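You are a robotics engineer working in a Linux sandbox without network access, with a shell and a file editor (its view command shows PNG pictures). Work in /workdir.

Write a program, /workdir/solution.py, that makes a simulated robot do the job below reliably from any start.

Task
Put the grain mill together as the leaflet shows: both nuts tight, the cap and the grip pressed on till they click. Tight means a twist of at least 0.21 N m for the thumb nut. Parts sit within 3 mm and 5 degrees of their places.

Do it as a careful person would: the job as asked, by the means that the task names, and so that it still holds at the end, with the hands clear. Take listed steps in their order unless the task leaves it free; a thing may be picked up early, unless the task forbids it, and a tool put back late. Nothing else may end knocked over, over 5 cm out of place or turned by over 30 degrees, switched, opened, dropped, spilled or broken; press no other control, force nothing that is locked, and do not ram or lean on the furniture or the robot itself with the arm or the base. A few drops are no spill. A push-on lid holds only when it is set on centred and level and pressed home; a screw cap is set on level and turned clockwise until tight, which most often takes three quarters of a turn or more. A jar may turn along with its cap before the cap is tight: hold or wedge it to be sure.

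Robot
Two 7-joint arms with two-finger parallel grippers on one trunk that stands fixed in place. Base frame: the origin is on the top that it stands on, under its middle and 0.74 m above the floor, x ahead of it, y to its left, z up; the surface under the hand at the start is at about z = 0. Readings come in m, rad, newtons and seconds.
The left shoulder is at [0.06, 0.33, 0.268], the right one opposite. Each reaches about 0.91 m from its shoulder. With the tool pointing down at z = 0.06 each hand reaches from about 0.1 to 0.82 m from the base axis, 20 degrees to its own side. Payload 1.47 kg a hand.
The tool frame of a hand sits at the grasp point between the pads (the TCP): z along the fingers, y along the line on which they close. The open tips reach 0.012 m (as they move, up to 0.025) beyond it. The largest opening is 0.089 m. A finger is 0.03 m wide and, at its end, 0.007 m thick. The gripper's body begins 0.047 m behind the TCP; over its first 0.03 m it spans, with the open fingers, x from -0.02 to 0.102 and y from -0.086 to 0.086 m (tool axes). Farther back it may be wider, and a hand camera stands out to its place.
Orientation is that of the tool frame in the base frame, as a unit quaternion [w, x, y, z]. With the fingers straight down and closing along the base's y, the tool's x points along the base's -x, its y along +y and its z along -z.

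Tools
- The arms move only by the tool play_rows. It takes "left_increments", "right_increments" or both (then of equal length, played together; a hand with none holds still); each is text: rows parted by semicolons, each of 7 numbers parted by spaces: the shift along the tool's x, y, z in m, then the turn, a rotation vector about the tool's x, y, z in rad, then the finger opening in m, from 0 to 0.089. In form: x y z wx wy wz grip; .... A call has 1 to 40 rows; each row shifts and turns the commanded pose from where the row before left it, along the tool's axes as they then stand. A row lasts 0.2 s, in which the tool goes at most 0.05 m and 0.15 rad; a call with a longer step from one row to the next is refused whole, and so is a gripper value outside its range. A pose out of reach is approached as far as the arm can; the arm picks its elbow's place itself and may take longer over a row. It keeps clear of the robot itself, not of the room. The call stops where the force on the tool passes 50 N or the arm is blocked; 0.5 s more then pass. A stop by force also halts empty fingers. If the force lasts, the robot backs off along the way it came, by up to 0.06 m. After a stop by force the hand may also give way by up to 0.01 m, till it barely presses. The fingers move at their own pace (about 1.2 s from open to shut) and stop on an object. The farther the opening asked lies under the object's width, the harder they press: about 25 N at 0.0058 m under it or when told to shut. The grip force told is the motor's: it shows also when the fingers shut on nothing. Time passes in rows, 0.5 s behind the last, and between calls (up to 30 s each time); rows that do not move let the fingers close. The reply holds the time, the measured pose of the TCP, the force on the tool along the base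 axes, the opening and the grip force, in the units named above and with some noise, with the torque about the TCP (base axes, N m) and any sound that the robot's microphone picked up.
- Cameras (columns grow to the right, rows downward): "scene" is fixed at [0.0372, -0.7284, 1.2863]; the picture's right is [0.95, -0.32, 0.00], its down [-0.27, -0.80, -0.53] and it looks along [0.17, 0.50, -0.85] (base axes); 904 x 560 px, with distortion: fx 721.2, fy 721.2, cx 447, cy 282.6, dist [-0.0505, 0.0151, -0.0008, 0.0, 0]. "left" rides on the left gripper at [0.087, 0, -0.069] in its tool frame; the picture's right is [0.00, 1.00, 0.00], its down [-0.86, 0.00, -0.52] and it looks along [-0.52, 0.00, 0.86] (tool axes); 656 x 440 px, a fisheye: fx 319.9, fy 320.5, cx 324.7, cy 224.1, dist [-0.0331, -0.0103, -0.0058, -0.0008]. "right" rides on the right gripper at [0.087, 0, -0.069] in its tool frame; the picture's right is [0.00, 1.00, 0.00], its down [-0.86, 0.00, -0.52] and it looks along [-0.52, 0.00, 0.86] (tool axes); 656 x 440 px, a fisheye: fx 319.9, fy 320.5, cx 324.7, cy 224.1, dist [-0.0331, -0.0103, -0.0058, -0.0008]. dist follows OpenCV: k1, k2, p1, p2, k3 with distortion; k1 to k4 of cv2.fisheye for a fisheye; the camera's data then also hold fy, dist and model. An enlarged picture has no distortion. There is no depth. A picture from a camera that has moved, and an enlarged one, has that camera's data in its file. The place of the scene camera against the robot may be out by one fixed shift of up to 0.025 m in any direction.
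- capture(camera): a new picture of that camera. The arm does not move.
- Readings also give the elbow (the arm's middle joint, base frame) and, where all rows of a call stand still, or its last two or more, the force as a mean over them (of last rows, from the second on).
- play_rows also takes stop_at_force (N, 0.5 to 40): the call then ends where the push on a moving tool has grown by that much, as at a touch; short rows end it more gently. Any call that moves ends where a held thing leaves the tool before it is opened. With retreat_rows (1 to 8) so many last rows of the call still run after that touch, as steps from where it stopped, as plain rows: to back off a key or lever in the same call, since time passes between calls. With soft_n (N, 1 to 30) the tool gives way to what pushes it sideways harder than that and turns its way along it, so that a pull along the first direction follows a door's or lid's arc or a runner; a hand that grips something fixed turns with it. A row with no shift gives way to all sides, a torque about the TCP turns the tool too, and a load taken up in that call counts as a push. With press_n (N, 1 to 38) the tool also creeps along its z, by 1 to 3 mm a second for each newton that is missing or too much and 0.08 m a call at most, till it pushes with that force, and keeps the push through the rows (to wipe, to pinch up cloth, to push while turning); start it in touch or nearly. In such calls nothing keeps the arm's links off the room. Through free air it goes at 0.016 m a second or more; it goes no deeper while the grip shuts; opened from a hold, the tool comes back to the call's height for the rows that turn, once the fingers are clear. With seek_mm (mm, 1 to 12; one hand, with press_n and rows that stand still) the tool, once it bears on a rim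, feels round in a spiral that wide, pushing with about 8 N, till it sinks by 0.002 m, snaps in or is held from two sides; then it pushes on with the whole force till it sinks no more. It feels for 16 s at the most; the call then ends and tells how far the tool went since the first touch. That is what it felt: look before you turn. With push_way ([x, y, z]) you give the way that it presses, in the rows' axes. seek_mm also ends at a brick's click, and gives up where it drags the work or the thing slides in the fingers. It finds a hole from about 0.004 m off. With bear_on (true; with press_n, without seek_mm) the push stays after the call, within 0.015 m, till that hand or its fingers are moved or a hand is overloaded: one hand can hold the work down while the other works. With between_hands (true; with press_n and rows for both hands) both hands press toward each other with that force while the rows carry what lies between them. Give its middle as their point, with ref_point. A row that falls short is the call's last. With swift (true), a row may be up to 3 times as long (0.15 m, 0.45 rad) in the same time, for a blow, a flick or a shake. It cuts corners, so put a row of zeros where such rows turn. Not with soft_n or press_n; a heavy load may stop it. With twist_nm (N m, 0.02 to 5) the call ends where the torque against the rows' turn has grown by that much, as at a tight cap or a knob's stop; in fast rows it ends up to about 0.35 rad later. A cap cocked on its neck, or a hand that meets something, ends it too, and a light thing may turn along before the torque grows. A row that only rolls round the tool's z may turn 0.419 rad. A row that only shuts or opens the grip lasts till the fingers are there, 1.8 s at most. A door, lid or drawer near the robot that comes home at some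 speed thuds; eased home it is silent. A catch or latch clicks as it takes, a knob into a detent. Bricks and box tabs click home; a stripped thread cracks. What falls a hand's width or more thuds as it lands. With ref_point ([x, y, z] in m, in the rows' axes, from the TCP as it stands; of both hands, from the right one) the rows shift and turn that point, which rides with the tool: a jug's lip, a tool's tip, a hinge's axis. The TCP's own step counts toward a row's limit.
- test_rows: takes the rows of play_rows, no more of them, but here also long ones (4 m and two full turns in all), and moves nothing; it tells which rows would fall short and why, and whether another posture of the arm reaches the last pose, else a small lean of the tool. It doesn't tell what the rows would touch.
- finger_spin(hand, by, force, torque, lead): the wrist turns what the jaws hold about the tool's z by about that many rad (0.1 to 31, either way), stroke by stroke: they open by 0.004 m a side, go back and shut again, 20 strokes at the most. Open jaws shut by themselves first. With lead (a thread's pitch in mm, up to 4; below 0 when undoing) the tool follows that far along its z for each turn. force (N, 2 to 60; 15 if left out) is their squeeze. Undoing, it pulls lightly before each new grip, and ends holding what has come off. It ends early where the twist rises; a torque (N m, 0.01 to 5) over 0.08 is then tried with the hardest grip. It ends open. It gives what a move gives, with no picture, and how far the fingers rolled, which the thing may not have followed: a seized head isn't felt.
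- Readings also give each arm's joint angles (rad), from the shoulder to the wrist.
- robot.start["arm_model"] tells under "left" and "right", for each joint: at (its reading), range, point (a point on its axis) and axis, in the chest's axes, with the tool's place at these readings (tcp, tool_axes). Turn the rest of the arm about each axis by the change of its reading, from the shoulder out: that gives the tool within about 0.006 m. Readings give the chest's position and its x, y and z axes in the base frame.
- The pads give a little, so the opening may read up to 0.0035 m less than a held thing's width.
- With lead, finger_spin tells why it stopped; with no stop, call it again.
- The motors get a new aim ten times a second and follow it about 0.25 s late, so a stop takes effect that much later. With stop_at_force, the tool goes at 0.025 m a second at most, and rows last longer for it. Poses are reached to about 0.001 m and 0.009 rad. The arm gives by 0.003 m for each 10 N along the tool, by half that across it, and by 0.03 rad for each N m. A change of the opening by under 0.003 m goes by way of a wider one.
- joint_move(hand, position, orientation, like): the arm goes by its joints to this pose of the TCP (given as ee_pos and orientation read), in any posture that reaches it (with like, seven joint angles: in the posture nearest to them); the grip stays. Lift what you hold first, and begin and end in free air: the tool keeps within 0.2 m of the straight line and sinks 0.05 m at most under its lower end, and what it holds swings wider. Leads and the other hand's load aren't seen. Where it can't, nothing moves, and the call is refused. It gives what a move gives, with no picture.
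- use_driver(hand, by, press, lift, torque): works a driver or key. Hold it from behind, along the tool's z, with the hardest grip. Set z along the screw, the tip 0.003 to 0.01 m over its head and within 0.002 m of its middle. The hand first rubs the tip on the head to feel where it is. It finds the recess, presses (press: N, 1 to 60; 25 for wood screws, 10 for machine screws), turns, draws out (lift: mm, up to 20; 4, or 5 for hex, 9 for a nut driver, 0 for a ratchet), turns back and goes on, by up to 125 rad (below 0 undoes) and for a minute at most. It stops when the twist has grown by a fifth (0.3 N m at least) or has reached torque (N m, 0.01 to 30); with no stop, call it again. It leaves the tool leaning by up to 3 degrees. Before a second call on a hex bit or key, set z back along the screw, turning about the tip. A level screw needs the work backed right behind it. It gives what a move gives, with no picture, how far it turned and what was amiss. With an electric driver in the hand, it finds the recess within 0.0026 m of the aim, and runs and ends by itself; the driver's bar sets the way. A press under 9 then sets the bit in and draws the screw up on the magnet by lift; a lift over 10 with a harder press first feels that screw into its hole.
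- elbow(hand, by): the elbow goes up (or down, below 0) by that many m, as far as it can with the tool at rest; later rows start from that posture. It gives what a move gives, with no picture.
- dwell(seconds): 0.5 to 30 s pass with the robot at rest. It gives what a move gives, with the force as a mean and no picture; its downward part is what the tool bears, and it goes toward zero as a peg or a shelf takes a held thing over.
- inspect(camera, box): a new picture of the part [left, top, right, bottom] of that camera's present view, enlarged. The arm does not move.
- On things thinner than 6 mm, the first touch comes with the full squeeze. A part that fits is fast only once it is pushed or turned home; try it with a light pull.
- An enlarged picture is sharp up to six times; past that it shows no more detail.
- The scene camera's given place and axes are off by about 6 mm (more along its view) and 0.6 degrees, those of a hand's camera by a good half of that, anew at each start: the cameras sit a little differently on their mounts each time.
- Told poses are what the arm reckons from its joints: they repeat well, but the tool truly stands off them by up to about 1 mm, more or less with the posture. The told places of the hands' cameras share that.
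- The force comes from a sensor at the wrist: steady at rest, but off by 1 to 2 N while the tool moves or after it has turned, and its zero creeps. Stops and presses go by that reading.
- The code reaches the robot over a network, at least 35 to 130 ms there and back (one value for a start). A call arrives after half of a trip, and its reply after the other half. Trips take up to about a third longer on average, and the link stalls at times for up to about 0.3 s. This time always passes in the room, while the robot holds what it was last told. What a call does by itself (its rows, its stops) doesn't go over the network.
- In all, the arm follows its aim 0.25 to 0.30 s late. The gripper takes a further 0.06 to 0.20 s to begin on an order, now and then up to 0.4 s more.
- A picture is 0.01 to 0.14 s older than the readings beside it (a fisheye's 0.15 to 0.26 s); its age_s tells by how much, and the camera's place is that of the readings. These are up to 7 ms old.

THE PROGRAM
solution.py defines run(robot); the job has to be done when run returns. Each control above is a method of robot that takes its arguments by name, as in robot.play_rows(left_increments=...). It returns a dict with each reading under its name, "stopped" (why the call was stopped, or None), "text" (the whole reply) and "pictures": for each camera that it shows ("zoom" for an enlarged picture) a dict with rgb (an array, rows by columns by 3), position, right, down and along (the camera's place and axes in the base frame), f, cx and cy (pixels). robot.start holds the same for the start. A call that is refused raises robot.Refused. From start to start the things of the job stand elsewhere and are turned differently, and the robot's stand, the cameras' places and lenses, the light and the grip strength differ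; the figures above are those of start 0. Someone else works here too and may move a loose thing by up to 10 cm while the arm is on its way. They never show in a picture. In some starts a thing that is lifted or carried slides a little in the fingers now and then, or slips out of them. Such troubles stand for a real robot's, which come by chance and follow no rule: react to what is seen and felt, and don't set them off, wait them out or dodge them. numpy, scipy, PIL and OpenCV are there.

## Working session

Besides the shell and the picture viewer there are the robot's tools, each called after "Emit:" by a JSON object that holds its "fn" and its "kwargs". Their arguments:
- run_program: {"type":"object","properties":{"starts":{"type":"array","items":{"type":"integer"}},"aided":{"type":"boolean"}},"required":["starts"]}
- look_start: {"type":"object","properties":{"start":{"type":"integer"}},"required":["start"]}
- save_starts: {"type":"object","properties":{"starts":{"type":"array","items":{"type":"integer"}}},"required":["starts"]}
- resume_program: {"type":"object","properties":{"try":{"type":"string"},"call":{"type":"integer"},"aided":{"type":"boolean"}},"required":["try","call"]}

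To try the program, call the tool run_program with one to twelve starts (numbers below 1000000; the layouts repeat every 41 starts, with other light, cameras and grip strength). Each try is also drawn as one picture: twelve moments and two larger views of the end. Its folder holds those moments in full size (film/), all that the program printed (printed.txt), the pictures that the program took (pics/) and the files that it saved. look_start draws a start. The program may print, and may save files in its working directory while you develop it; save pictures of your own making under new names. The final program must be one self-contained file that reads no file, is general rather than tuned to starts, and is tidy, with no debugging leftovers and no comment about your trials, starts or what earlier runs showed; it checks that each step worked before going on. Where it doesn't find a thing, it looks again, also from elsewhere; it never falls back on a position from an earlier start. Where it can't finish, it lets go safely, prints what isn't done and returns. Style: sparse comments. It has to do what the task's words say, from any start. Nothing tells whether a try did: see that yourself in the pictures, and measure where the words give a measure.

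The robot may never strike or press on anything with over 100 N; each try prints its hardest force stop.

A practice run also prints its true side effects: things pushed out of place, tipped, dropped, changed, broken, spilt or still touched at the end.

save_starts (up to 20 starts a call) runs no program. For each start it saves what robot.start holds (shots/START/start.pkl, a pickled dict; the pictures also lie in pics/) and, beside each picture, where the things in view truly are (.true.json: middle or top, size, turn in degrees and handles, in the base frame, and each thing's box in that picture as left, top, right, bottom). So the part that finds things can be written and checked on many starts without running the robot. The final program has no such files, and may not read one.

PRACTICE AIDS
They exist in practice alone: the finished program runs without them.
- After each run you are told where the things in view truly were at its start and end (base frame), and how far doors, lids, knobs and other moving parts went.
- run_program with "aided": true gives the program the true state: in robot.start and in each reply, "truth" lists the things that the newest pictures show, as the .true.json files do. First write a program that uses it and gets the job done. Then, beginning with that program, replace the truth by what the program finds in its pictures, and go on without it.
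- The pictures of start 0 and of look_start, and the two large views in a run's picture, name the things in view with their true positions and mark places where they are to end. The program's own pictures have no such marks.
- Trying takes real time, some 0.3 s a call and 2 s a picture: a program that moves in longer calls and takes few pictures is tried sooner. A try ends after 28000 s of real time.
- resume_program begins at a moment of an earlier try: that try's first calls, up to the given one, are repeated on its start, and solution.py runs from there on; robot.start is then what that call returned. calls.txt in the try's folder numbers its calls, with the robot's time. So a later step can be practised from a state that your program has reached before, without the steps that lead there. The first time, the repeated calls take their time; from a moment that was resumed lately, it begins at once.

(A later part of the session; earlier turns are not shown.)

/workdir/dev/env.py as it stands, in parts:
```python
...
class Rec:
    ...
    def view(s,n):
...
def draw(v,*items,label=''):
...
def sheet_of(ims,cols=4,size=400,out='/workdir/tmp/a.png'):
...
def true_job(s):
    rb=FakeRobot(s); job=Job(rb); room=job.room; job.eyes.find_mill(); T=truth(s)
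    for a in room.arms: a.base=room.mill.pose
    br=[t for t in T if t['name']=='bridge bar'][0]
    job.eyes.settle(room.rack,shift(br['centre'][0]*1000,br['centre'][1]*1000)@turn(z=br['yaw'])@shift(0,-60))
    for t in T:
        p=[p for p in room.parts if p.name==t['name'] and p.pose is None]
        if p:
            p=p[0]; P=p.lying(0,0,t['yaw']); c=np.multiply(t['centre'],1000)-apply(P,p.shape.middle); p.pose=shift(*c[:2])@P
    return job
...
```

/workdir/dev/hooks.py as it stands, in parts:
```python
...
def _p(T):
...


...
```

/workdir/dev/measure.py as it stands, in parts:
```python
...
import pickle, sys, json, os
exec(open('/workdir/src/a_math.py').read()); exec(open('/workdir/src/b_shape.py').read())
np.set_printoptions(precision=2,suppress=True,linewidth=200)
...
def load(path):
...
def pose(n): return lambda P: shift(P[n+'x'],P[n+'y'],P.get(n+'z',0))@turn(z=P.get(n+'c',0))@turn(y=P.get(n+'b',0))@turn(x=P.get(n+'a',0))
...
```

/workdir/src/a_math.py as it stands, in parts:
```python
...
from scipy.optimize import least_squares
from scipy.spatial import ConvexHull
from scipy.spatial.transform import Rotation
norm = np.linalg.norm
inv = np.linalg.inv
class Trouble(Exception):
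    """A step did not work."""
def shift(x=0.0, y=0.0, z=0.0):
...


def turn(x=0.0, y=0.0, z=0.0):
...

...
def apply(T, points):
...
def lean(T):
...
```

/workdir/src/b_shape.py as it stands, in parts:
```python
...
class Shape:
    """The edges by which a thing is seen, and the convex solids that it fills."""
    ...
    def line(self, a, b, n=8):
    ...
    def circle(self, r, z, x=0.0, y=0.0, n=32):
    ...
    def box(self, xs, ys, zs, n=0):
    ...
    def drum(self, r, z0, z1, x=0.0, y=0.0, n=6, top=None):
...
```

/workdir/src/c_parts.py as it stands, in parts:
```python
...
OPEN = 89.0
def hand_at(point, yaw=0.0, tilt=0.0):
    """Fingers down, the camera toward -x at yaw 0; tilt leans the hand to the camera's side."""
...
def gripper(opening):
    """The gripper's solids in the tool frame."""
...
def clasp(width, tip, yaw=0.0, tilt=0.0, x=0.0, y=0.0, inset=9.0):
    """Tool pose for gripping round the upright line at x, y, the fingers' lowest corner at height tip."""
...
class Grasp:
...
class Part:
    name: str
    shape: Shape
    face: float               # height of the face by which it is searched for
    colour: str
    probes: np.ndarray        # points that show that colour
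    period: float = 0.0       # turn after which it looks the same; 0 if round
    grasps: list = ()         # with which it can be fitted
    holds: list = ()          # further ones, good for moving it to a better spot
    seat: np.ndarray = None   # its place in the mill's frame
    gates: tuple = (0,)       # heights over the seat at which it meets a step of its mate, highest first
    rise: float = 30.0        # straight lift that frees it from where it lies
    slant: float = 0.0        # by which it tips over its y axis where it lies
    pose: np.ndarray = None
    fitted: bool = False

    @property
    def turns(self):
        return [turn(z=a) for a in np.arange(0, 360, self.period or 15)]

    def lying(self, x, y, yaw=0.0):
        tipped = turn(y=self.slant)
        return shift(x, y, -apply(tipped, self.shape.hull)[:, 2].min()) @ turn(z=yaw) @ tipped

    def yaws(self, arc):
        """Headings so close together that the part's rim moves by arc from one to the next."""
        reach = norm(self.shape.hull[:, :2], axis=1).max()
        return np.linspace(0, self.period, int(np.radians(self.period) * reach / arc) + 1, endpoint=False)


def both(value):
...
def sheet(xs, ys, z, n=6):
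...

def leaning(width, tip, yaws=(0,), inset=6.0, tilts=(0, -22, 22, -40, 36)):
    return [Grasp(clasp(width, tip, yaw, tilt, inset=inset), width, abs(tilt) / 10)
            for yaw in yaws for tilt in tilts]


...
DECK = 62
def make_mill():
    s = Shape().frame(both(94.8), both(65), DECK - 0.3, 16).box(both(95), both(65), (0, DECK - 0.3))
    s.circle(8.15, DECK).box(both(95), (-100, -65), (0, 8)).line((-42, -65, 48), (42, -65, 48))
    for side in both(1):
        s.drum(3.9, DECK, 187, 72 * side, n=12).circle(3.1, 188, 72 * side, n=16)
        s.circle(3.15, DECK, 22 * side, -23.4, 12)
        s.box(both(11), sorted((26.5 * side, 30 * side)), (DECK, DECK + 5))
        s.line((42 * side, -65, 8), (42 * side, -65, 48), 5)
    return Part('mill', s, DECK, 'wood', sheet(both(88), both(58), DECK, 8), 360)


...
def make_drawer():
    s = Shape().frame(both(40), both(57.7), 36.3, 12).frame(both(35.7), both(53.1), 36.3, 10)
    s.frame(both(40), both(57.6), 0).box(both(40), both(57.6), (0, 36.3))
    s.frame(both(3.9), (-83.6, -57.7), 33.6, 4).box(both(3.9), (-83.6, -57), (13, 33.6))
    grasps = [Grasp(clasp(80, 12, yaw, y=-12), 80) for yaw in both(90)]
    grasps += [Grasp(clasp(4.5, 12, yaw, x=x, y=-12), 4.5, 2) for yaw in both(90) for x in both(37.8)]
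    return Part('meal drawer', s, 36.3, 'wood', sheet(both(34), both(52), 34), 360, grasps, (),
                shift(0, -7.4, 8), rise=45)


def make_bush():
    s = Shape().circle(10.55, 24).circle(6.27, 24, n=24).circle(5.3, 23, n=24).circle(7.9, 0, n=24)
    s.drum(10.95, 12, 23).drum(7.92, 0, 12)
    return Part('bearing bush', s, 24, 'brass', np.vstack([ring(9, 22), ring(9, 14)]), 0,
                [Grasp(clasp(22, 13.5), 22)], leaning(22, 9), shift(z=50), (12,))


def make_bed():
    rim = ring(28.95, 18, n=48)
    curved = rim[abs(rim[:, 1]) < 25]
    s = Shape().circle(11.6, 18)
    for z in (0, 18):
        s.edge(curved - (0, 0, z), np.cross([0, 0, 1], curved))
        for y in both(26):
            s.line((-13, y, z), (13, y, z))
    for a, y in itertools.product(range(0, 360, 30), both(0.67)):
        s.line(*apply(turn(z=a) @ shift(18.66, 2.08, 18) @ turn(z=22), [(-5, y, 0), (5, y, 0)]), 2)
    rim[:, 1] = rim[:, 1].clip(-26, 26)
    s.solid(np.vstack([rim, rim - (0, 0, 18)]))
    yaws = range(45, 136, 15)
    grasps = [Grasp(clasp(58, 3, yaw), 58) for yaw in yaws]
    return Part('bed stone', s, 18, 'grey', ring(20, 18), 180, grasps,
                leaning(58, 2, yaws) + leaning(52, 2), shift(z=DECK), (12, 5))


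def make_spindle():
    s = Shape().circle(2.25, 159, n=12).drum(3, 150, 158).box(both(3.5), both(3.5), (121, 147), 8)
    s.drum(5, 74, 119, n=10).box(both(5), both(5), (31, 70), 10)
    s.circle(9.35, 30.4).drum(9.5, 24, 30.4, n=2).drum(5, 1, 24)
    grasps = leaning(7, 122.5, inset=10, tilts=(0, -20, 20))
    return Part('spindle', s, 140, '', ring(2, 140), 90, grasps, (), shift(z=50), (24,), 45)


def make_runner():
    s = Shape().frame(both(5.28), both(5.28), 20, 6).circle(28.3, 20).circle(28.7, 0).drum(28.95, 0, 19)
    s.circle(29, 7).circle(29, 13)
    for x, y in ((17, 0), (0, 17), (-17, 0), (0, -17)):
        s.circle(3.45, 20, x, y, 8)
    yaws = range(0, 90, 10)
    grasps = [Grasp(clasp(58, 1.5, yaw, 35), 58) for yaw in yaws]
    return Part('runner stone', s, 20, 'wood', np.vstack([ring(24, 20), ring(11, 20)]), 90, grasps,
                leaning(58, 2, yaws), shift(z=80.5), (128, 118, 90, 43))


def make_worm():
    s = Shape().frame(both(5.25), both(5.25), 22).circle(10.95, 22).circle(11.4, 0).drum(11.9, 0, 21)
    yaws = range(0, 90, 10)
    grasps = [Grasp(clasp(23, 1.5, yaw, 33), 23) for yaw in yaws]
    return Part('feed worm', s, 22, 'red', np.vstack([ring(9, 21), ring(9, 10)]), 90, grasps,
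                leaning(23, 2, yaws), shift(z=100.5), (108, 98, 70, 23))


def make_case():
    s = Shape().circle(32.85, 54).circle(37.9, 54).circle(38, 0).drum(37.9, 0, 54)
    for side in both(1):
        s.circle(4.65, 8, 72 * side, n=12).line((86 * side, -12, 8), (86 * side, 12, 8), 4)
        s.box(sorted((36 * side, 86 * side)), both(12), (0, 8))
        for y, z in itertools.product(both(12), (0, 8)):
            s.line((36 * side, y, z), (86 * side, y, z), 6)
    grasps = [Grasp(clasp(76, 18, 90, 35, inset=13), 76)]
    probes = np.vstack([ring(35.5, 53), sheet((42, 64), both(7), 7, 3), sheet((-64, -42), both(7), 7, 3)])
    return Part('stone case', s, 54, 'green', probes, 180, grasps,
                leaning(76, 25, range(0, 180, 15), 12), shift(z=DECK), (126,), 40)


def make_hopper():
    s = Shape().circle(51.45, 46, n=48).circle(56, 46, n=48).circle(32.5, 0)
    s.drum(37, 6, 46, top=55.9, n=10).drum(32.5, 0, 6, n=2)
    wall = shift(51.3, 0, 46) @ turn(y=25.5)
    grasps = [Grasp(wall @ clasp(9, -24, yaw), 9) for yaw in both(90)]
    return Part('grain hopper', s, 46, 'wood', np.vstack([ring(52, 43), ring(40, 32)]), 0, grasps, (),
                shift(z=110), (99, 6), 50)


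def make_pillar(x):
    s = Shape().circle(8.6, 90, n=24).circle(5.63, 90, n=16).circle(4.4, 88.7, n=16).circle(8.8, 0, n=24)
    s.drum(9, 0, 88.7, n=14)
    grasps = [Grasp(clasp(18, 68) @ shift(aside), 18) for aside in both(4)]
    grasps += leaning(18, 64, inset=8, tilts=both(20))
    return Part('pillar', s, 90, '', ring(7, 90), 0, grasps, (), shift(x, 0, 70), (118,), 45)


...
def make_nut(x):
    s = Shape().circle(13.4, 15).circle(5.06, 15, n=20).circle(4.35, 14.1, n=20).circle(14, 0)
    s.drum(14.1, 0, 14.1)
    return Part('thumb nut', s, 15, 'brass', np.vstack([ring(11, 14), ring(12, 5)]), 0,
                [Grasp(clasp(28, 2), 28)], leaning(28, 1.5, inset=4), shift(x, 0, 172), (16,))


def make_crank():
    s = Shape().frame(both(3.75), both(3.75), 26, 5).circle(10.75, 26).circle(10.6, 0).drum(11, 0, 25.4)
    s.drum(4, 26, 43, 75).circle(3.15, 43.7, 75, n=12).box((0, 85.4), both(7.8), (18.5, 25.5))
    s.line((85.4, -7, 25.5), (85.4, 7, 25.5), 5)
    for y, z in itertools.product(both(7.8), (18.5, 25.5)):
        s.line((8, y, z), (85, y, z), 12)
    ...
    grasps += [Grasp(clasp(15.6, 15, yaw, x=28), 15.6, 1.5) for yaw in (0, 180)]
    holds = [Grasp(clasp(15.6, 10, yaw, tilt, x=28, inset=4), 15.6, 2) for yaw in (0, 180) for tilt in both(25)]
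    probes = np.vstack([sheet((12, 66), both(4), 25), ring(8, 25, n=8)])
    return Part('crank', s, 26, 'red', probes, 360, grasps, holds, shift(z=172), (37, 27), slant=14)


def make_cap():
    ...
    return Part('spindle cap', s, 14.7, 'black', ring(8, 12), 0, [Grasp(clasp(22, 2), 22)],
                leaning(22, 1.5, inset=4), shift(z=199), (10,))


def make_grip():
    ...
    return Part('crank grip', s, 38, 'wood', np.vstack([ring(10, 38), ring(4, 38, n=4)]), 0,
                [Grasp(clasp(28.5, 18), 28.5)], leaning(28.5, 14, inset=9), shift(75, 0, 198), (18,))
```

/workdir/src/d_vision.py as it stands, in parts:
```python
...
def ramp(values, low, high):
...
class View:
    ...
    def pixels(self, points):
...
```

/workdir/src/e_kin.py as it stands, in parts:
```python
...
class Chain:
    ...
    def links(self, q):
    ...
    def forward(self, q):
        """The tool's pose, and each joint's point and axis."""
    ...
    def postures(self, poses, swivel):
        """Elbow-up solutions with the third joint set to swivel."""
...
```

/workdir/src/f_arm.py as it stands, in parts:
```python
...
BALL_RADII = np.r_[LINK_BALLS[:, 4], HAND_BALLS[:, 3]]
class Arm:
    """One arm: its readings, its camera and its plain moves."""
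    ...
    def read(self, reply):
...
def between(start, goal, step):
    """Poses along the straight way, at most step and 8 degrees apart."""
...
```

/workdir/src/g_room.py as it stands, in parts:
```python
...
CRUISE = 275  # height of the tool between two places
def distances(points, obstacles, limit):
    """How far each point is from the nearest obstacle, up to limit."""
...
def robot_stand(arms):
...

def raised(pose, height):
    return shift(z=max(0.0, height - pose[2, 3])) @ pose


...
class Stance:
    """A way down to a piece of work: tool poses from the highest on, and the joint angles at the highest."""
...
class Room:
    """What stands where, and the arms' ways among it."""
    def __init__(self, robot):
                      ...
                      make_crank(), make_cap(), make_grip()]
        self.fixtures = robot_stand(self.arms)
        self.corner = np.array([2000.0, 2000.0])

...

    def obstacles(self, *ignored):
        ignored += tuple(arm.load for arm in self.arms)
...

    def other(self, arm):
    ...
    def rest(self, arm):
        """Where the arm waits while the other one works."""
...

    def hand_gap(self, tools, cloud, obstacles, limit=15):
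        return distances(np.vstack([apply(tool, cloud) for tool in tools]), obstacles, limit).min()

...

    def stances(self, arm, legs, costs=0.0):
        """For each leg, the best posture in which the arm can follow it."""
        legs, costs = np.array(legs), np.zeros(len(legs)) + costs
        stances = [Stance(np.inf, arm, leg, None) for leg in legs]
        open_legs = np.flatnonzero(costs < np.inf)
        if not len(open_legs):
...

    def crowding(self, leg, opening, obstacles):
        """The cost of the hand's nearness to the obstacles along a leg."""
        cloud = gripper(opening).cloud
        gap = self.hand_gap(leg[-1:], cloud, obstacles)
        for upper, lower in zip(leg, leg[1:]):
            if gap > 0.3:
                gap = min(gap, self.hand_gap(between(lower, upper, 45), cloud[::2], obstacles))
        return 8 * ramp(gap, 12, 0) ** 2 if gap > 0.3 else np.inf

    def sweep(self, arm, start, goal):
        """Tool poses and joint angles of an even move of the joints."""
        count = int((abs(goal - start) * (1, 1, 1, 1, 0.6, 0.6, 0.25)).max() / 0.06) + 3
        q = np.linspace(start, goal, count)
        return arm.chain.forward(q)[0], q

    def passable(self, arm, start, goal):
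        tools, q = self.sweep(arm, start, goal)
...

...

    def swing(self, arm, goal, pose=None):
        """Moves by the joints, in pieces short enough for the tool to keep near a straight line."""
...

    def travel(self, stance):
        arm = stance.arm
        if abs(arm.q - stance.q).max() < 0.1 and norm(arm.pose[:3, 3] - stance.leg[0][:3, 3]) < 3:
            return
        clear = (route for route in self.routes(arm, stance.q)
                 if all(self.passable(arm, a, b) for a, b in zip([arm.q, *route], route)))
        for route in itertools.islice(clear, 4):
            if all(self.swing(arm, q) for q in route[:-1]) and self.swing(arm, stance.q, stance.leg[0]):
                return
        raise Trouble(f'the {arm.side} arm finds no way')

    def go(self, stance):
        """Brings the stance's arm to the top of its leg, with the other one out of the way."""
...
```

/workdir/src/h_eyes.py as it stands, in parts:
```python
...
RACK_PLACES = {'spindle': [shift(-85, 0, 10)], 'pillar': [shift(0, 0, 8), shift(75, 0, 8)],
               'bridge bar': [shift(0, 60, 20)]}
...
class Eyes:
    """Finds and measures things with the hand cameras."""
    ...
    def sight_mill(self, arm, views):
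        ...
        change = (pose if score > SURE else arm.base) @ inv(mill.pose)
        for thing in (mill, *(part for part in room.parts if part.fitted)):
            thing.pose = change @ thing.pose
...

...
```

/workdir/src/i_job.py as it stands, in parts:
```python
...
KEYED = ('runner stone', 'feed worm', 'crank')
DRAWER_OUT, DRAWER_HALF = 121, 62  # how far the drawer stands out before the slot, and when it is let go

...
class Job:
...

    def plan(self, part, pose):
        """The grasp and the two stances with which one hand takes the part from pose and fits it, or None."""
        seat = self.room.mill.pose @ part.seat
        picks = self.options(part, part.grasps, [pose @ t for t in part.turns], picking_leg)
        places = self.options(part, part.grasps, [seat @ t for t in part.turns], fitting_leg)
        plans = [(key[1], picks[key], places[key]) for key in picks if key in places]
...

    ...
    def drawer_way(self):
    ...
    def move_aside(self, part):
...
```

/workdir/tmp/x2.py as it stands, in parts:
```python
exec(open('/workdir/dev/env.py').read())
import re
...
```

```bash
cd /workdir && cp -r src tmp/src_v1 && python - <<'E'
def sub(p,*pairs):
    s=open(p).read()
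    for a,b in pairs:
        assert s.count(a)==1,(p,a,s.count(a)); s=s.replace(a,b)
    open(p,'w').write(s)
def block(p,a,b,new):
    s=open(p).read(); i=s.index(a); j=s.index(b,i) if b else len(s); open(p,'w').write(s[:i]+new+s[j:])
open('dev/ed.py','w').write('''def sub(p,*pairs):
    s=open(p).read()
    for a,b in pairs:
        assert s.count(a)==1,(p,a,s.count(a)); s=s.replace(a,b)
    open(p,'w').write(s)
def block(p,a,b,new):
    s=open(p).read(); i=s.index(a); j=s.index(b,i) if b else len(s); open(p,'w').write(s[:i]+new+s[j:])
''')
sub('src/a_math.py',('from scipy.spatial import Conv','from scipy.sparse.csgraph import dijkstra\nfrom scipy.spatial import Conv'))
sub('src/c_parts.py',
("    rise: float = 30.0        # straight lift that frees it from where it lies\n",""),
('''def leaning(width, tip, yaws=(0,), inset=6.0, tilts=(0, -22, 22, -40, 36)):
    return [Grasp(clasp(width, tip, yaw, tilt, inset=inset), width, abs(tilt) / 10)
            for yaw in yaws for tilt in tilts]
''','''def leaning(width, tip, tilts, yaws=(0,), cost=0.0, **where):
    return [Grasp(clasp(width, tip, yaw, tilt, **where), width, cost + abs(tilt) / 10)
            for yaw in yaws for tilt in tilts]


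def side_holds(width, tip, yaws=(0,), inset=6.0):
    """Grasps for a part that lies close to something."""
    return (leaning(width, tip, (0, -22, 22, -40, 36), yaws, inset=inset)
            + leaning(width, tip, both(18), yaws, 2, inset=20) + leaning(width, tip, [-58], yaws, inset=inset / 2))
'''),
("""        s.line((42 * side, -65, 8), (42 * side, -65, 48), 5)
""","""        s.box(sorted((95 * side, 119 * side)), both(13), (0, 7))
        s.line((42 * side, -65, 8), (42 * side, -65, 48), 5)
"""),
('''    grasps = [Grasp(clasp(80, 12, yaw, y=-12), 80) for yaw in both(90)]
    grasps += [Grasp(clasp(4.5, 12, yaw, x=x, y=-12), 4.5, 2) for yaw in both(90) for x in both(37.8)]
    return Part('meal drawer', s, 36.3, 'wood', sheet(both(34), both(52), 34), 360, grasps, (),
                shift(0, -7.4, 8), rise=45)
''','''    grasps = [grasp for width, x, cost in ((80, 0, 0), (4.5, -37.8, 2), (4.5, 37.8, 2))
              for grasp in leaning(width, 12, (0, -25, 25), both(90), cost, x=x, y=-15, inset=14)]
    tab = leaning(7.8, 13, (0, -25, 25), both(90), 3, y=-82, inset=12)
    return Part('meal drawer', s, 36.3, 'wood', sheet(both(34), both(52), 34), 360, grasps, tab, shift(0, -2.7, 8))
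'''),
("leaning(22, 9)","side_holds(22, 9)"),
("leaning(58, 2, yaws) + leaning(52, 2)","side_holds(58, 2, yaws) + side_holds(52, 2)"),
("leaning(7, 122.5, inset=10, tilts=(0, -20, 20))","leaning(7, 122.5, (0, -20, 20), inset=10)"),
("shift(z=50), (24,), 45)","shift(z=50), (24,))"),
("leaning(58, 2, yaws), shift(z=80.5)","side_holds(58, 2, yaws[::2]), shift(z=80.5)"),
("leaning(23, 2, yaws)","side_holds(23, 2, yaws[::2])"),
("leaning(76, 25, range(0, 180, 15), 12), shift(z=DECK), (126,), 40)","side_holds(76, 25, range(0, 180, 15), 12), shift(z=DECK), (126,))"),
("s.drum(37, 6, 46, top=55.9, n=10).drum(32.5, 0, 6, n=2)","s.drum(37.7, 8, 46, top=55.9, n=10).drum(32.5, 0, 8, n=2)"),
("shift(z=110), (99, 6), 50)","shift(z=108), (101, 8))"),
("leaning(18, 64, inset=8, tilts=both(20))","leaning(18, 64, both(20), inset=8)"),
("(118,), 45)","(118,))"),
("leaning(28, 1.5, inset=4), shift(x, 0, 172), (16,))","side_holds(28, 1.5, inset=4), shift(x, 0, 172), (16, 8))"),
("""    holds = [Grasp(clasp(15.6, 10, yaw, tilt, x=28, inset=4), 15.6, 2) for yaw in (0, 180) for tilt in both(25)]
""","""    holds = leaning(15.6, 12, (-20, 20, -40, 36, -58), (0, 180), x=32, inset=4)
    holds += leaning(8, 27.5, (0, -22, 22, -42), range(0, 360, 20), 4, x=75, inset=5)
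"""),
("leaning(22, 1.5, inset=4)","side_holds(22, 1.5, inset=4)"),
("leaning(28.5, 14, inset=9)","side_holds(28.5, 14, inset=9)"))

sub('src/g_room.py',
('''def raised(pose''','''def keep_out(arms):
    """The zones round the columns into which the robot refuses to put a hand."""
    return [(Shape().drum(68, 0, 180).drum(96, 180, 340), shift(*arm.chain.shoulder[:2])) for arm in arms]


def raised(pose'''),
("        self.fixtures = robot_stand(self.arms)\n","        self.fixtures, self.keep_out = robot_stand(self.arms), keep_out(self.arms)\n        self.dead_ends, self.random = [], np.random.default_rng(0)\n"))
block('src/g_room.py','    def hand_gap','    def stances','''    def hand_gaps(self, tools, cloud, obstacles, limit=15):
        points = np.vstack([apply(tool, cloud) for tool in tools])
        return distances(points, obstacles, limit).reshape(len(tools), -1).min(1)

    def arm_gaps(self, arm, q, other_q):
        """For each posture, the gap between the arm's links and all else."""
        balls, others = arm.balls(q), self.other(arm).balls(other_q)[0]
        gaps = distances(balls[:, 2:-3].reshape(-1, 3), self.obstacles(), 130).reshape(len(balls), -1)
        gaps = np.minimum(gaps, balls[:, 2:-3, 2]) - BALL_RADII[2:-3]
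        mutual = norm(balls[:, :, None] - others, axis=3) - BALL_RADII - BALL_RADII[:, None]
        own = norm(balls[:, 14:, None] - balls[:, None, :4], axis=3) - BALL_RADII[:4] - BALL_RADII[14:, None]
        return np.min([gaps.min(1), mutual.min((1, 2)) - 10, own.min((1, 2))], axis=0)

''')
sub('src/g_room.py',("""        stances = [Stance(np.inf, arm, leg, None) for leg in legs]
""","""        for tried in self.dead_ends:
            apart = norm((legs[:, -1] - tried.leg[-1]) * (60, 60, 60, 1), axis=(1, 2))
            costs += 8 * ramp(apart, 60, 20) * (tried.arm is arm)
        stances = [Stance(np.inf, arm, leg, None) for leg in legs]
"""))
block('src/g_room.py','    def crowding','    def sweep','''    def crowding(self, leg, opening, obstacles):
        """The cost of the hand's nearness to the obstacles along a leg."""
        cloud, obstacles = gripper(opening).cloud, obstacles + self.keep_out
        gap = self.hand_gaps(leg[-1:], cloud, obstacles)[0] * (apply(leg[-1], cloud)[:, 2].min() > 0.3)
        for upper, lower in zip(leg, leg[1:]):
            if gap > 0.3:
                gap = min(gap, *self.hand_gaps(between(lower, upper, 45), cloud[::2], obstacles))
        return 8 * ramp(gap, 12, 0) ** 2 if gap > 0.3 else np.inf

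    def scraping(self, leg, cloud, obstacles):
        """The same for a held part, which may touch things where the leg ends."""
        tools = [tool for upper, lower in zip(leg, leg[1:]) for tool in between(upper, lower, 18)]
        gaps = self.hand_gaps(tools, cloud, obstacles, 8)
        return 3 * ramp(gaps.min(), 8, 0) if gaps.min() > min(1, gaps[-1] - 1) else np.inf

''')
block('src/g_room.py','    def passable','    def swing','''    def clearances(self, arm, q):
        """For each posture in mid-air, the gaps round the hand, round the columns and round the links."""
        tools, cloud = arm.chain.forward(q)[0], gripper(round(arm.width)).cloud[::4]
        if arm.load:
            cloud = np.vstack([cloud, apply(arm.hold, arm.load.shape.cloud[::3])])
        low = (tools[:, 2, :3] @ cloud.T).min(1) + tools[:, 2, 3]
        return np.array([np.minimum(self.hand_gaps(tools, cloud, self.obstacles(), 40), low - 70),
                         self.hand_gaps(tools, cloud, self.keep_out, 25) + 15, self.arm_gaps(arm, q, self.other(arm).q)])

    def passable(self, arm, start, goal):
        clearances = self.clearances(arm, self.sweep(arm, start, goal)[1])
        return all(gaps.min() > min(25, gaps[0] - 3, gaps[-1] - 3) for gaps in clearances)

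    def route(self, arm, goal, detour=False):
        """Postures to pass on the way to goal: the shortest free path through a cloud of random ones."""
        if not detour and self.passable(arm, arm.q, goal):
            return []
        blend = self.random.uniform(-0.4, 1.4, (500, 1)).clip(0, 1)
        vias = arm.q + blend * (goal - arm.q) + self.random.normal(0, (0.6, 0.4, 0.4, 0.4, 0.3, 0.3, 0.3), (500, 7))
        vias = vias.clip(arm.chain.low + 0.15, arm.chain.high - 0.15)
        nodes = np.vstack([arm.q, goal, vias[(self.clearances(arm, vias) > 35).all(0) & (vias[:, 3] > 0.8)][:70]])
        lengths = (norm(nodes[:, None] - nodes, axis=2) + 0.5) ** 1.2
        lengths[0, 1] = lengths[1, 0] = np.inf
        free = functools.lru_cache(None)(lambda a, b: self.passable(arm, nodes[a], nodes[b]))
        for _ in range(600):
            following, path = dijkstra(lengths, indices=1, return_predecessors=True)[1], [0]
            while following[path[-1]] >= 0:
                path.append(following[path[-1]])
            blocked = [edge for edge in zip(path, path[1:]) if not free(*edge)]
            if path[-1] == 1 and not blocked:
                return nodes[path[1:-1]]
            for a, b in blocked:
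                lengths[a, b] = lengths[b, a] = np.inf
        raise Trouble(f'the {arm.side} arm finds no way')

''')
block('src/g_room.py','    def travel','    def go','''    def travel(self, stance):
        arm = stance.arm
        if abs(arm.q - stance.q).max() < 0.1 and norm(arm.pose[:3, 3] - stance.leg[0][:3, 3]) < 3:
            return
        for attempt in range(4):
            route = self.route(arm, stance.q, attempt > 0)
            if all(self.swing(arm, q) for q in route) and self.swing(arm, stance.q, stance.leg[0]):
                return
        raise Trouble(f'the {arm.side} arm cannot go there')

''')
block('src/i_job.py','DRAWER_OUT,','    def plan','''DRAWER_OUT, DRAWER_HALF = 125, 75  # how far the drawer stands out before the slot, and when it is let go


def picking_legs(hand, part, pose):
    hang = hand[2, 3] - apply(pose, part.shape.hull)[:, 2].min()
    if part.name in RACK_PLACES:
        nears = [shift(z=45) @ hand]
    else:
        nears = [hand @ shift(z=-back) for back in ((45,) if lean(hand) > 165 else (45, 140))]
    return [[raised(near, CRUISE - 15 + hang), near, hand] for near in nears]


def fitting_legs(hand, part, pose):
    if part.name == 'meal drawer':
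        ways = [[(aside, -DRAWER_OUT, 230), (aside, -DRAWER_OUT, 20), (0, -DRAWER_OUT, 0), (0, -DRAWER_HALF, 0)]
                for aside in (0, -45, 45)]
        return [[pose @ shift(*point) @ inv(pose) @ hand for point in way] for way in ways]
    near = shift(z=part.gates[0] + 28) @ hand
    return [[raised(shift(z=45) @ near, CRUISE - 15 + hand[2, 3] - pose[2, 3]), near, hand]]


class Job:
    def __init__(self, robot):
        self.room = Room(robot)
        self.eyes = Eyes(self.room)

    def options(self, part, grasps, poses, make_legs):
        """For each arm and grasp, the best stance for the part at any of the poses."""
        room, obstacles, best = self.room, self.room.obstacles(part), {}
        mates = room.assembly() if make_legs is fitting_legs else ()
        cases = [(grasp, leg) for grasp in grasps for pose in poses for leg in make_legs(pose @ grasp.pose, part, pose)]
        costs = np.array([grasp.cost + room.crowding(leg, grasp.opening, obstacles) for grasp, leg in cases])
        for i in np.flatnonzero(costs < np.inf):
            grasp, leg = cases[i]
            costs[i] += room.scraping(leg, apply(inv(grasp.pose), part.shape.cloud[::2]), room.obstacles(part, *mates))
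            costs[i] += norm(leg[1][:2, 3] - leg[2][:2, 3]) / 60
        for arm in room.arms:
            for (grasp, _), stance in zip(cases, room.stances(arm, [leg for _, leg in cases], costs)):
                if stance.cost < getattr(best.get((arm, grasp)), 'cost', np.inf):
                    best[arm, grasp] = stance
        return best

''')
s=open('src/i_job.py').read().replace('picking_leg)','picking_legs)').replace('fitting_leg)','fitting_legs)'); open('src/i_job.py','w').write(s)
sub('src/g_room.py',('''    def obstacles(self''','''    def assembly(self):
        return [self.mill, *(part for part in self.parts if part.fitted)]

    def loose(self):
        held = [arm.load for arm in self.arms]
        return [part for part in self.parts if part.pose is not None and not part.fitted and part not in held]

    def obstacles(self'''))
sub('src/h_eyes.py',("for thing in (mill, *(part for part in room.parts if part.fitted)):","for thing in room.assembly():"))
sub('dev/env.py',("p=p[0]; P=p.lying(0,0,t['yaw']); c=np.multiply(t['centre'],1000)-apply(P,p.shape.middle); p.pose=shift(*c[:2])@P","p=p[0]; P=turn(z=t['yaw'])@turn(y=t['tilt']); c=np.multiply(t['centre'],1000)-apply(P,p.shape.middle); p.pose=shift(*c[:2],-apply(P,p.shape.hull)[:,2].min())@P"))
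E
cat > tmp/t8.py <<'E'
exec(open('/workdir/dev/env.py').read())
N=[0]
def sw(self,pose,q): self.pose=self.aim=pose; self.q=q; N[0]+=1; return True
Arm.swing=sw
def pick(j,part,g,st):
    a=j.room.go(st); a.load,a.hold,a.width=part,inv(g.pose),g.width; j.note=f"[{st.arm.side[0]} w{g.width:.0f} t{180-lean(g.pose):.0f} {st.cost:.0f}]"
def down(j,st,g):
    a=j.room.go(st); a.load.pose=st.leg[-1]@inv(g.pose); a.load=None; a.width=OPEN
Job.pick=pick; Job.set_down=down
for s in map(int,sys.argv[1:]):
    job=true_job(s); room=job.room; o=[]; t=time.time(); N[0]=0
    for part in room.loose():
        if part is not room.parts[0] and distances(apply(part.pose,part.shape.cloud),[job.drawer_way()],5).min()<0:
            try: job.move_aside(part); o.append('clear '+part.name+job.note)
            except Trouble as e: o.append(f'clear {part.name} FAIL {e}')
    for part in room.parts:
        if part.pose is not None:
          try:
            r=job.plan(part,part.pose)
            if not r:
                job.move_aside(part); o.append(part.name.split()[-1]+job.note); r=job.plan(part,part.pose)
            if r[1].cost>8 or r[2].cost>12: o.append(f'{part.name} dear {r[1].cost:.0f} {r[2].cost:.0f}')
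            pick(job,part,*r[:2]); down(job,r[2],r[0])
          except Trouble as e:
            o.append(f'{part.name} {part.pose[:2,3]} FAIL {e}')
            for a in room.arms: a.load=None
        part.pose=room.mill.pose@part.seat; part.fitted=True
    print(s,'|'.join(o),round(time.time()-t),N,flush=True)
E
export OMP_NUM_THREADS=1; python tmp/t8.py 1 3 5 9 > tmp/o1.txt 2>&1 & python tmp/t8.py 12 13 19 11 > tmp/o2.txt 2>&1; wait; cat tmp/o1.txt tmp/o2.txt
```

```text
1 clear crank grip[l w28 t0 1]|spindle [ 242.88 -196.01] FAIL no hand can take it|pillar dear 9 3|crank[r w8 t22 11] 28 [52]
3 meal drawer [433.03 221.91] FAIL no hand can take it|bed stone dear 11 5|spindle [ 244.   -134.96] FAIL no hand can take it|pillar dear 8 6|cap[l w22 t22 6]|grip[l w28 t22 5] 52 [51]
5 clear thumb nut[l w28 t0 0]|spindle [ 413.15 -294.71] FAIL no hand can take it|stone case [371. 286.] FAIL the right arm finds no way|grain hopper [534. 244.] FAIL the right arm finds no way|thumb nut dear 9 1|crank[r w16 t20 6]|grip[l w28 t22 6] 35 [42]
9 bush[l w22 t22 3]|spindle [ 367.07 -217.15] FAIL no hand can take it|nut[l w28 t22 7]|nut[r w28 t36 5]|crank[r w16 t36 11] 37 [50]
12 clear crank[l w16 t40 9]|stone[r w58 t22 3]|spindle [ 285.82 -252.55] FAIL no hand can take it|stone[r w58 t35 4]|feed worm dear 8 6|nut[r w28 t22 3]|cap[r w22 t36 6] 43 [55]
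13 clear bed stone[l w58 t0 2]|spindle [ 365.49 -245.97] FAIL no hand can take it|crank[l w16 t40 12]|cap[r w22 t36 8]|grip[r w28 t36 7] 25 [48]
19 clear crank[r w16 t0 6]|spindle [ 309.63 -347.26] FAIL no hand can take it|feed worm [269.  -7.] FAIL no hand can take it|nut[l w28 t22 7] 26 [48]
11 clear crank grip[l w28 t0 4]|bush[l w22 t22 7]|spindle [ 337.07 -357.15] FAIL no hand can take it|case[r w76 t0 0]|nut[r w28 t36 5]|crank dear 8 1|spindle cap [  39. -413.] FAIL no hand can take it 40 [48]
```

```bash
cd /workdir && python - <<'E'
exec(open('dev/ed.py').read())
sub('src/i_job.py',("if make_legs is fitting_legs else ()","if make_legs is fitting_legs else [room.rack] * (part.name in RACK_PLACES)"))
E
cat > tmp/t9.py <<'E'
exec(open('/workdir/dev/env.py').read())
def why(s,k,fitting=False,n=8):
    job=true_job(s); room=job.room
    for p in room.parts[:k]: p.pose=room.mill.pose@p.seat; p.fitted=True
    part=room.parts[k]; names=['pole','colL','colR','front','left','leaf']+[t.name for t in (room.mill,room.rack,*room.parts) if t.pose is not None and t is not part]+['koL','koR']
    print(s,part.name,_p(part.pose)); obs=room.obstacles(part)+room.keep_out
    mk,P=(fitting_legs,room.mill.pose@part.seat) if fitting else (picking_legs,part.pose)
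    o=[]
    for g in [*part.grasps,*(() if fitting else part.holds)]:
        for t in part.turns:
            for leg in mk(P@t@g.pose,part,P@t):
                tools=[leg[0]]+[x for a,b in zip(leg,leg[1:]) for x in between(a,b,45)]
                gaps=[room.hand_gaps(tools,gripper(g.opening).cloud,[ob]).min() for ob in obs]
                o.append((round(float(min(gaps)),1),names[np.argmin(gaps)],g,leg))
    for gap,nm,g,leg in sorted(o,key=lambda x:-x[0])[:n]:
        sc=room.scraping(leg,apply(inv(g.pose),part.shape.cloud[::2]),room.obstacles(part,*(room.assembly() if fitting else ())))
        print('   ',gap,nm,g.width,g.pose[:3,3],'axis',leg[-1][:3,2],'low',apply(leg[-1],gripper(g.opening).cloud)[:,2].min().round(1),'scr',sc,[round(float(room.stances(a,[leg])[0].cost),1) for a in room.arms])
    return job
if __name__=='__main__':
    why(3,0,True,14); why(19,5); why(11,14)
    job=true_job(5); room=job.room
    for p in room.parts[:6]: p.pose=room.mill.pose@p.seat; p.fitted=True
    r=job.plan(room.parts[6],room.parts[6].pose); print(r[1].arm.side,r[1].q,r[2].q)
E
python tmp/t9.py
```

```text
3 meal drawer (433.03 221.91 0.00 h86.0 l0.0)
    11.5 mill 4.5 [-37.8  -15.    36.12] axis [ 0.  0. -1.] low 19.5 scr inf [inf, inf]
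    11.5 mill 4.5 [-37.8  -15.    36.12] axis [ 0.  0. -1.] low 19.5 scr inf [inf, inf]
    11.4 mill 4.5 [-37.8 -25.6  40.2] axis [ 0.42  0.   -0.91] low 19.4 scr inf [6.7, inf]
    11.4 mill 4.5 [-37.8 -25.6  40.2] axis [ 0.42  0.   -0.91] low 19.4 scr inf [6.7, inf]
    5.2 koL 4.5 [-37.8 -25.6  40.2] axis [ 0.42  0.   -0.91] low 19.4 scr inf [inf, inf]
    5.2 koL 4.5 [-37.8 -25.6  40.2] axis [ 0.42  0.   -0.91] low 19.4 scr inf [inf, inf]
    5.1 koL 4.5 [-37.8  -15.    36.12] axis [ 0.  0. -1.] low 19.5 scr inf [inf, inf]
    5.1 koL 4.5 [-37.8  -15.    36.12] axis [ 0.  0. -1.] low 19.5 scr inf [inf, inf]
    -2.6 mill 4.5 [-37.8  -4.4  40.2] axis [-0.42 -0.   -0.91] low 19.4 scr inf [inf, inf]
    -2.6 mill 4.5 [-37.8  -4.4  40.2] axis [-0.42 -0.   -0.91] low 19.4 scr inf [inf, inf]
    -2.6 mill 4.5 [-37.8  -4.4  40.2] axis [-0.42 -0.   -0.91] low 19.4 scr inf [inf, inf]
    -2.6 mill 4.5 [37.8 -4.4 40.2] axis [-0.42 -0.   -0.91] low 19.4 scr inf [inf, inf]
    -2.6 mill 4.5 [37.8 -4.4 40.2] axis [-0.42 -0.   -0.91] low 19.4 scr inf [inf, inf]
    -2.6 mill 4.5 [37.8 -4.4 40.2] axis [-0.42 -0.   -0.91] low 19.4 scr inf [inf, inf]
19 feed worm (269.00 -7.00 0.00 h90.0 l0.0)
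    0.1 mill 23 [13.32  0.   30.  ] axis [-0.   -0.31 -0.95] low 2.4 scr 3.0 [2.6, 3.4]
    0.1 mill 23 [13.32  0.   30.  ] axis [-0.   -0.31 -0.95] low 2.4 scr 3.0 [3.2, 3.1]
    0.1 mill 23 [-13.32   0.    30.  ] axis [-0.   -0.31 -0.95] low 2.4 scr 3.0 [2.6, 0.9]
    0.1 mill 23 [-13.32   0.    30.  ] axis [-0.   -0.31 -0.95] low 2.4 scr 3.0 [3.2, 0.9]
    -1.4 mill 23 [15.88  0.   27.74] axis [-0.   -0.85 -0.53] low 1.9 scr 3.0 [inf, 7.3]
    -1.4 mill 23 [15.88  0.   27.74] axis [-0.   -0.85 -0.53] low 1.9 scr 3.0 [7.7, inf]
    -1.5 mill 23 [ 2.31 13.12 30.  ] axis [-0.05 -0.3  -0.95] low 2.4 scr 3.0 [2.7, 4.3]
    -1.5 mill 23 [ 2.31 13.12 30.  ] axis [-0.05 -0.3  -0.95] low 2.4 scr 3.0 [2.4, 4.3]
11 spindle cap (39.00 -413.00 0.00 h-7.0 l0.0)
    4.7 koR 22 [14.9   0.   27.25] axis [ 0.1   0.84 -0.53] low 1.3 scr -0.0 [inf, inf]
    4.7 koR 22 [14.9   0.   27.25] axis [ 0.1   0.84 -0.53] low 1.3 scr -0.0 [inf, inf]
    4.4 koR 22 [14.9   0.   27.25] axis [ 0.32  0.79 -0.53] low 1.3 scr -0.0 [inf, inf]
    4.4 koR 22 [14.9   0.   27.25] axis [ 0.32  0.79 -0.53] low 1.3 scr -0.0 [inf, inf]
    -0.6 koR 22 [14.9   0.   27.25] axis [-0.12  0.84 -0.53] low 1.3 scr -0.0 [inf, inf]
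    -0.6 koR 22 [14.9   0.   27.25] axis [-0.12  0.84 -0.53] low 1.3 scr -0.0 [inf, inf]
    -1.3 koR 22 [14.9   0.   27.25] axis [ 0.51  0.68 -0.53] low 1.3 scr -0.0 [inf, inf]
    -1.3 koR 22 [14.9   0.   27.25] axis [ 0.51  0.68 -0.53] low 1.3 scr -0.0 [inf, inf]
right [ 1.35  0.69  0.    0.99 -0.61  1.43 -1.59] [0.52 0.16 0.   1.66 0.3  1.86 0.53]
```

```bash
cd /workdir && cat > tmp/x3.py <<'E'
__name__='x'; exec(open('/workdir/tmp/t9.py').read())
job=true_job(5); room=job.room
for p in room.parts[:6]: p.pose=room.mill.pose@p.seat; p.fitted=True
r=job.plan(room.parts[6],room.parts[6].pose); L,R=room.arms; L.q=room.rest(L).q; R.q=room.rest(R).q
print(R.chain.low,R.chain.high,room.corner,r[1].cost,room.clearances(R,np.array([R.q,r[1].q,r[2].q])))
print(room.clearances(R,room.sweep(R,R.q,r[1].q)[1]).round())
for rad,z in ((200,420),(230,450),(260,430),(180,480)):
    q,s=L.chain.postures(hand_at((60+rad,330,z),180)[None],0); print(rad,z,q,s,room.clearances(L,q).T,L.balls(q)[0].min(0),L.balls(q)[0].max(0))
for t in (-30,-40,-50,-58,-70):
    H=clasp(22,1.5,-104,t,39,-413,4); q,s=R.chain.postures(np.array([H,raised(H@shift(z=-45),280)]),0); print(t,q,s,room.arm_gaps(R,q,L.q))
r=Rec('009_start0'); ims=[]
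for n in (382,384,354): v=r.view(n); ims.append(draw(v,r.room.fixtures[0]))
r=Rec('007_start3')
for n in sorted(r.v):
    v=r.view(n)
    if v.lens.get('model')=='fisheye' and n>0:
        uv=v.pixels(np.array([[0,0,20.]]))[0]
        if (abs(uv-(328,220))<(250,170)).all(): ims.append(draw(v,(Shape().circle(50,0).circle(50,40).drum(1,0,1),np.eye(4))))
ims.append(draw(r.view(sorted(r.v)[3])))
sheet_of(ims[:2]+ims[3:],3,640)
E
python tmp/x3.py
```

```text
[-3.05 -2.02 -3.05 -0.05 -3.05 -1.66 -3.05] [3.05 2.06 3.05 3.16 3.05 3.11 3.05] [781.71 523.9 ] 7.7654776472620615 [[40.   40.   40.  ]
 [40.   40.   40.  ]
 [68.15 20.44 75.  ]]
[[ 40.  40.  40.  40.  40.  40.  40.  40.  40.  40.  40.  40.  40.  40.  40.  40.  40.  40.  40.  40.  40.  40.  40.  40.  40.  40.  40.  40.  40.  40.  40.  40.  40.  40.  40.  40.  40.  40.  40.  40.]
 [ 40.  40.  40.  40.  40.  40.  40.  40.  40.  40.  40.  40.  40.  40.  40.  40.  40.  40.  40.  40.  40.  40.  40.  40.  40.  40.  40.  40.  40.  40.  40.  40.  40.  40.  40.  40.  40.  40.  40.  40.]
 [ 68.  69.  70.  71.  72.  73.  74.  75.  75.  75.  75.  75.  75.  75.  75.  75.  75.  75.  75.  75.  75.  75.  75.  75.  75.  75.  75.  74.  73.  72.  71.  70.  69.  57.  29.   4. -12. -11.  -3.  20.]]
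200 420 [[ 0.   -0.85  0.    2.15  0.    1.84  0.  ]] [1.01] [[40.   40.   50.97]] [-132.52  258.1   268.2 ] [348.   402.31 677.35]
230 450 [[ 0.   -0.71  0.    1.99  0.    1.86  0.  ]] [1.17] [[40.   40.   58.72]] [-105.68  258.1   268.2 ] [378.   402.25 707.35]
260 430 [[ 0.   -0.65  0.    2.02  0.    1.77  0.  ]] [1.14] [[40.   40.   61.73]] [-93.05 258.1  268.2 ] [408.   402.22 687.35]
180 480 [[ 0.   -0.8   0.    1.93  0.    2.01  0.  ]] [1.1] [[40.   40.   54.13]] [-122.42  258.1   268.2 ] [328.   402.32 737.35]
-30 [[-1.82 -0.42  0.    3.11 -0.    0.97  3.14]
 [-1.82 -0.83  0.    2.55 -0.    1.95  3.14]] [-0.09 -0.09] [41.95 48.66]
-40 [[-1.82 -0.15  0.    2.95 -0.    1.03  3.14]
 [-1.82 -0.62  0.    2.47 -0.    1.99  3.14]] [-0.09 -0.09] [62.33 63.35]
-50 [[-1.82  0.08  0.    2.8  -0.    1.14  3.14]
 [-1.82 -0.42  0.    2.39 -0.    2.05  3.14]] [-0.09 -0.09] [75.   71.14]
-58 [[-1.82  0.24  0.    2.68 -0.    1.23  3.14]
 [-1.82 -0.28  0.    2.33 -0.    2.1   3.14]] [-0.09 -0.09] [68.64 75.  ]
-70 [[-1.82  0.47  0.    2.5  -0.    1.39  3.14]
 [-1.82 -0.08  0.    2.25 -0.    2.19  3.14]] [-0.09 -0.09] [35.82 75.  ]
```

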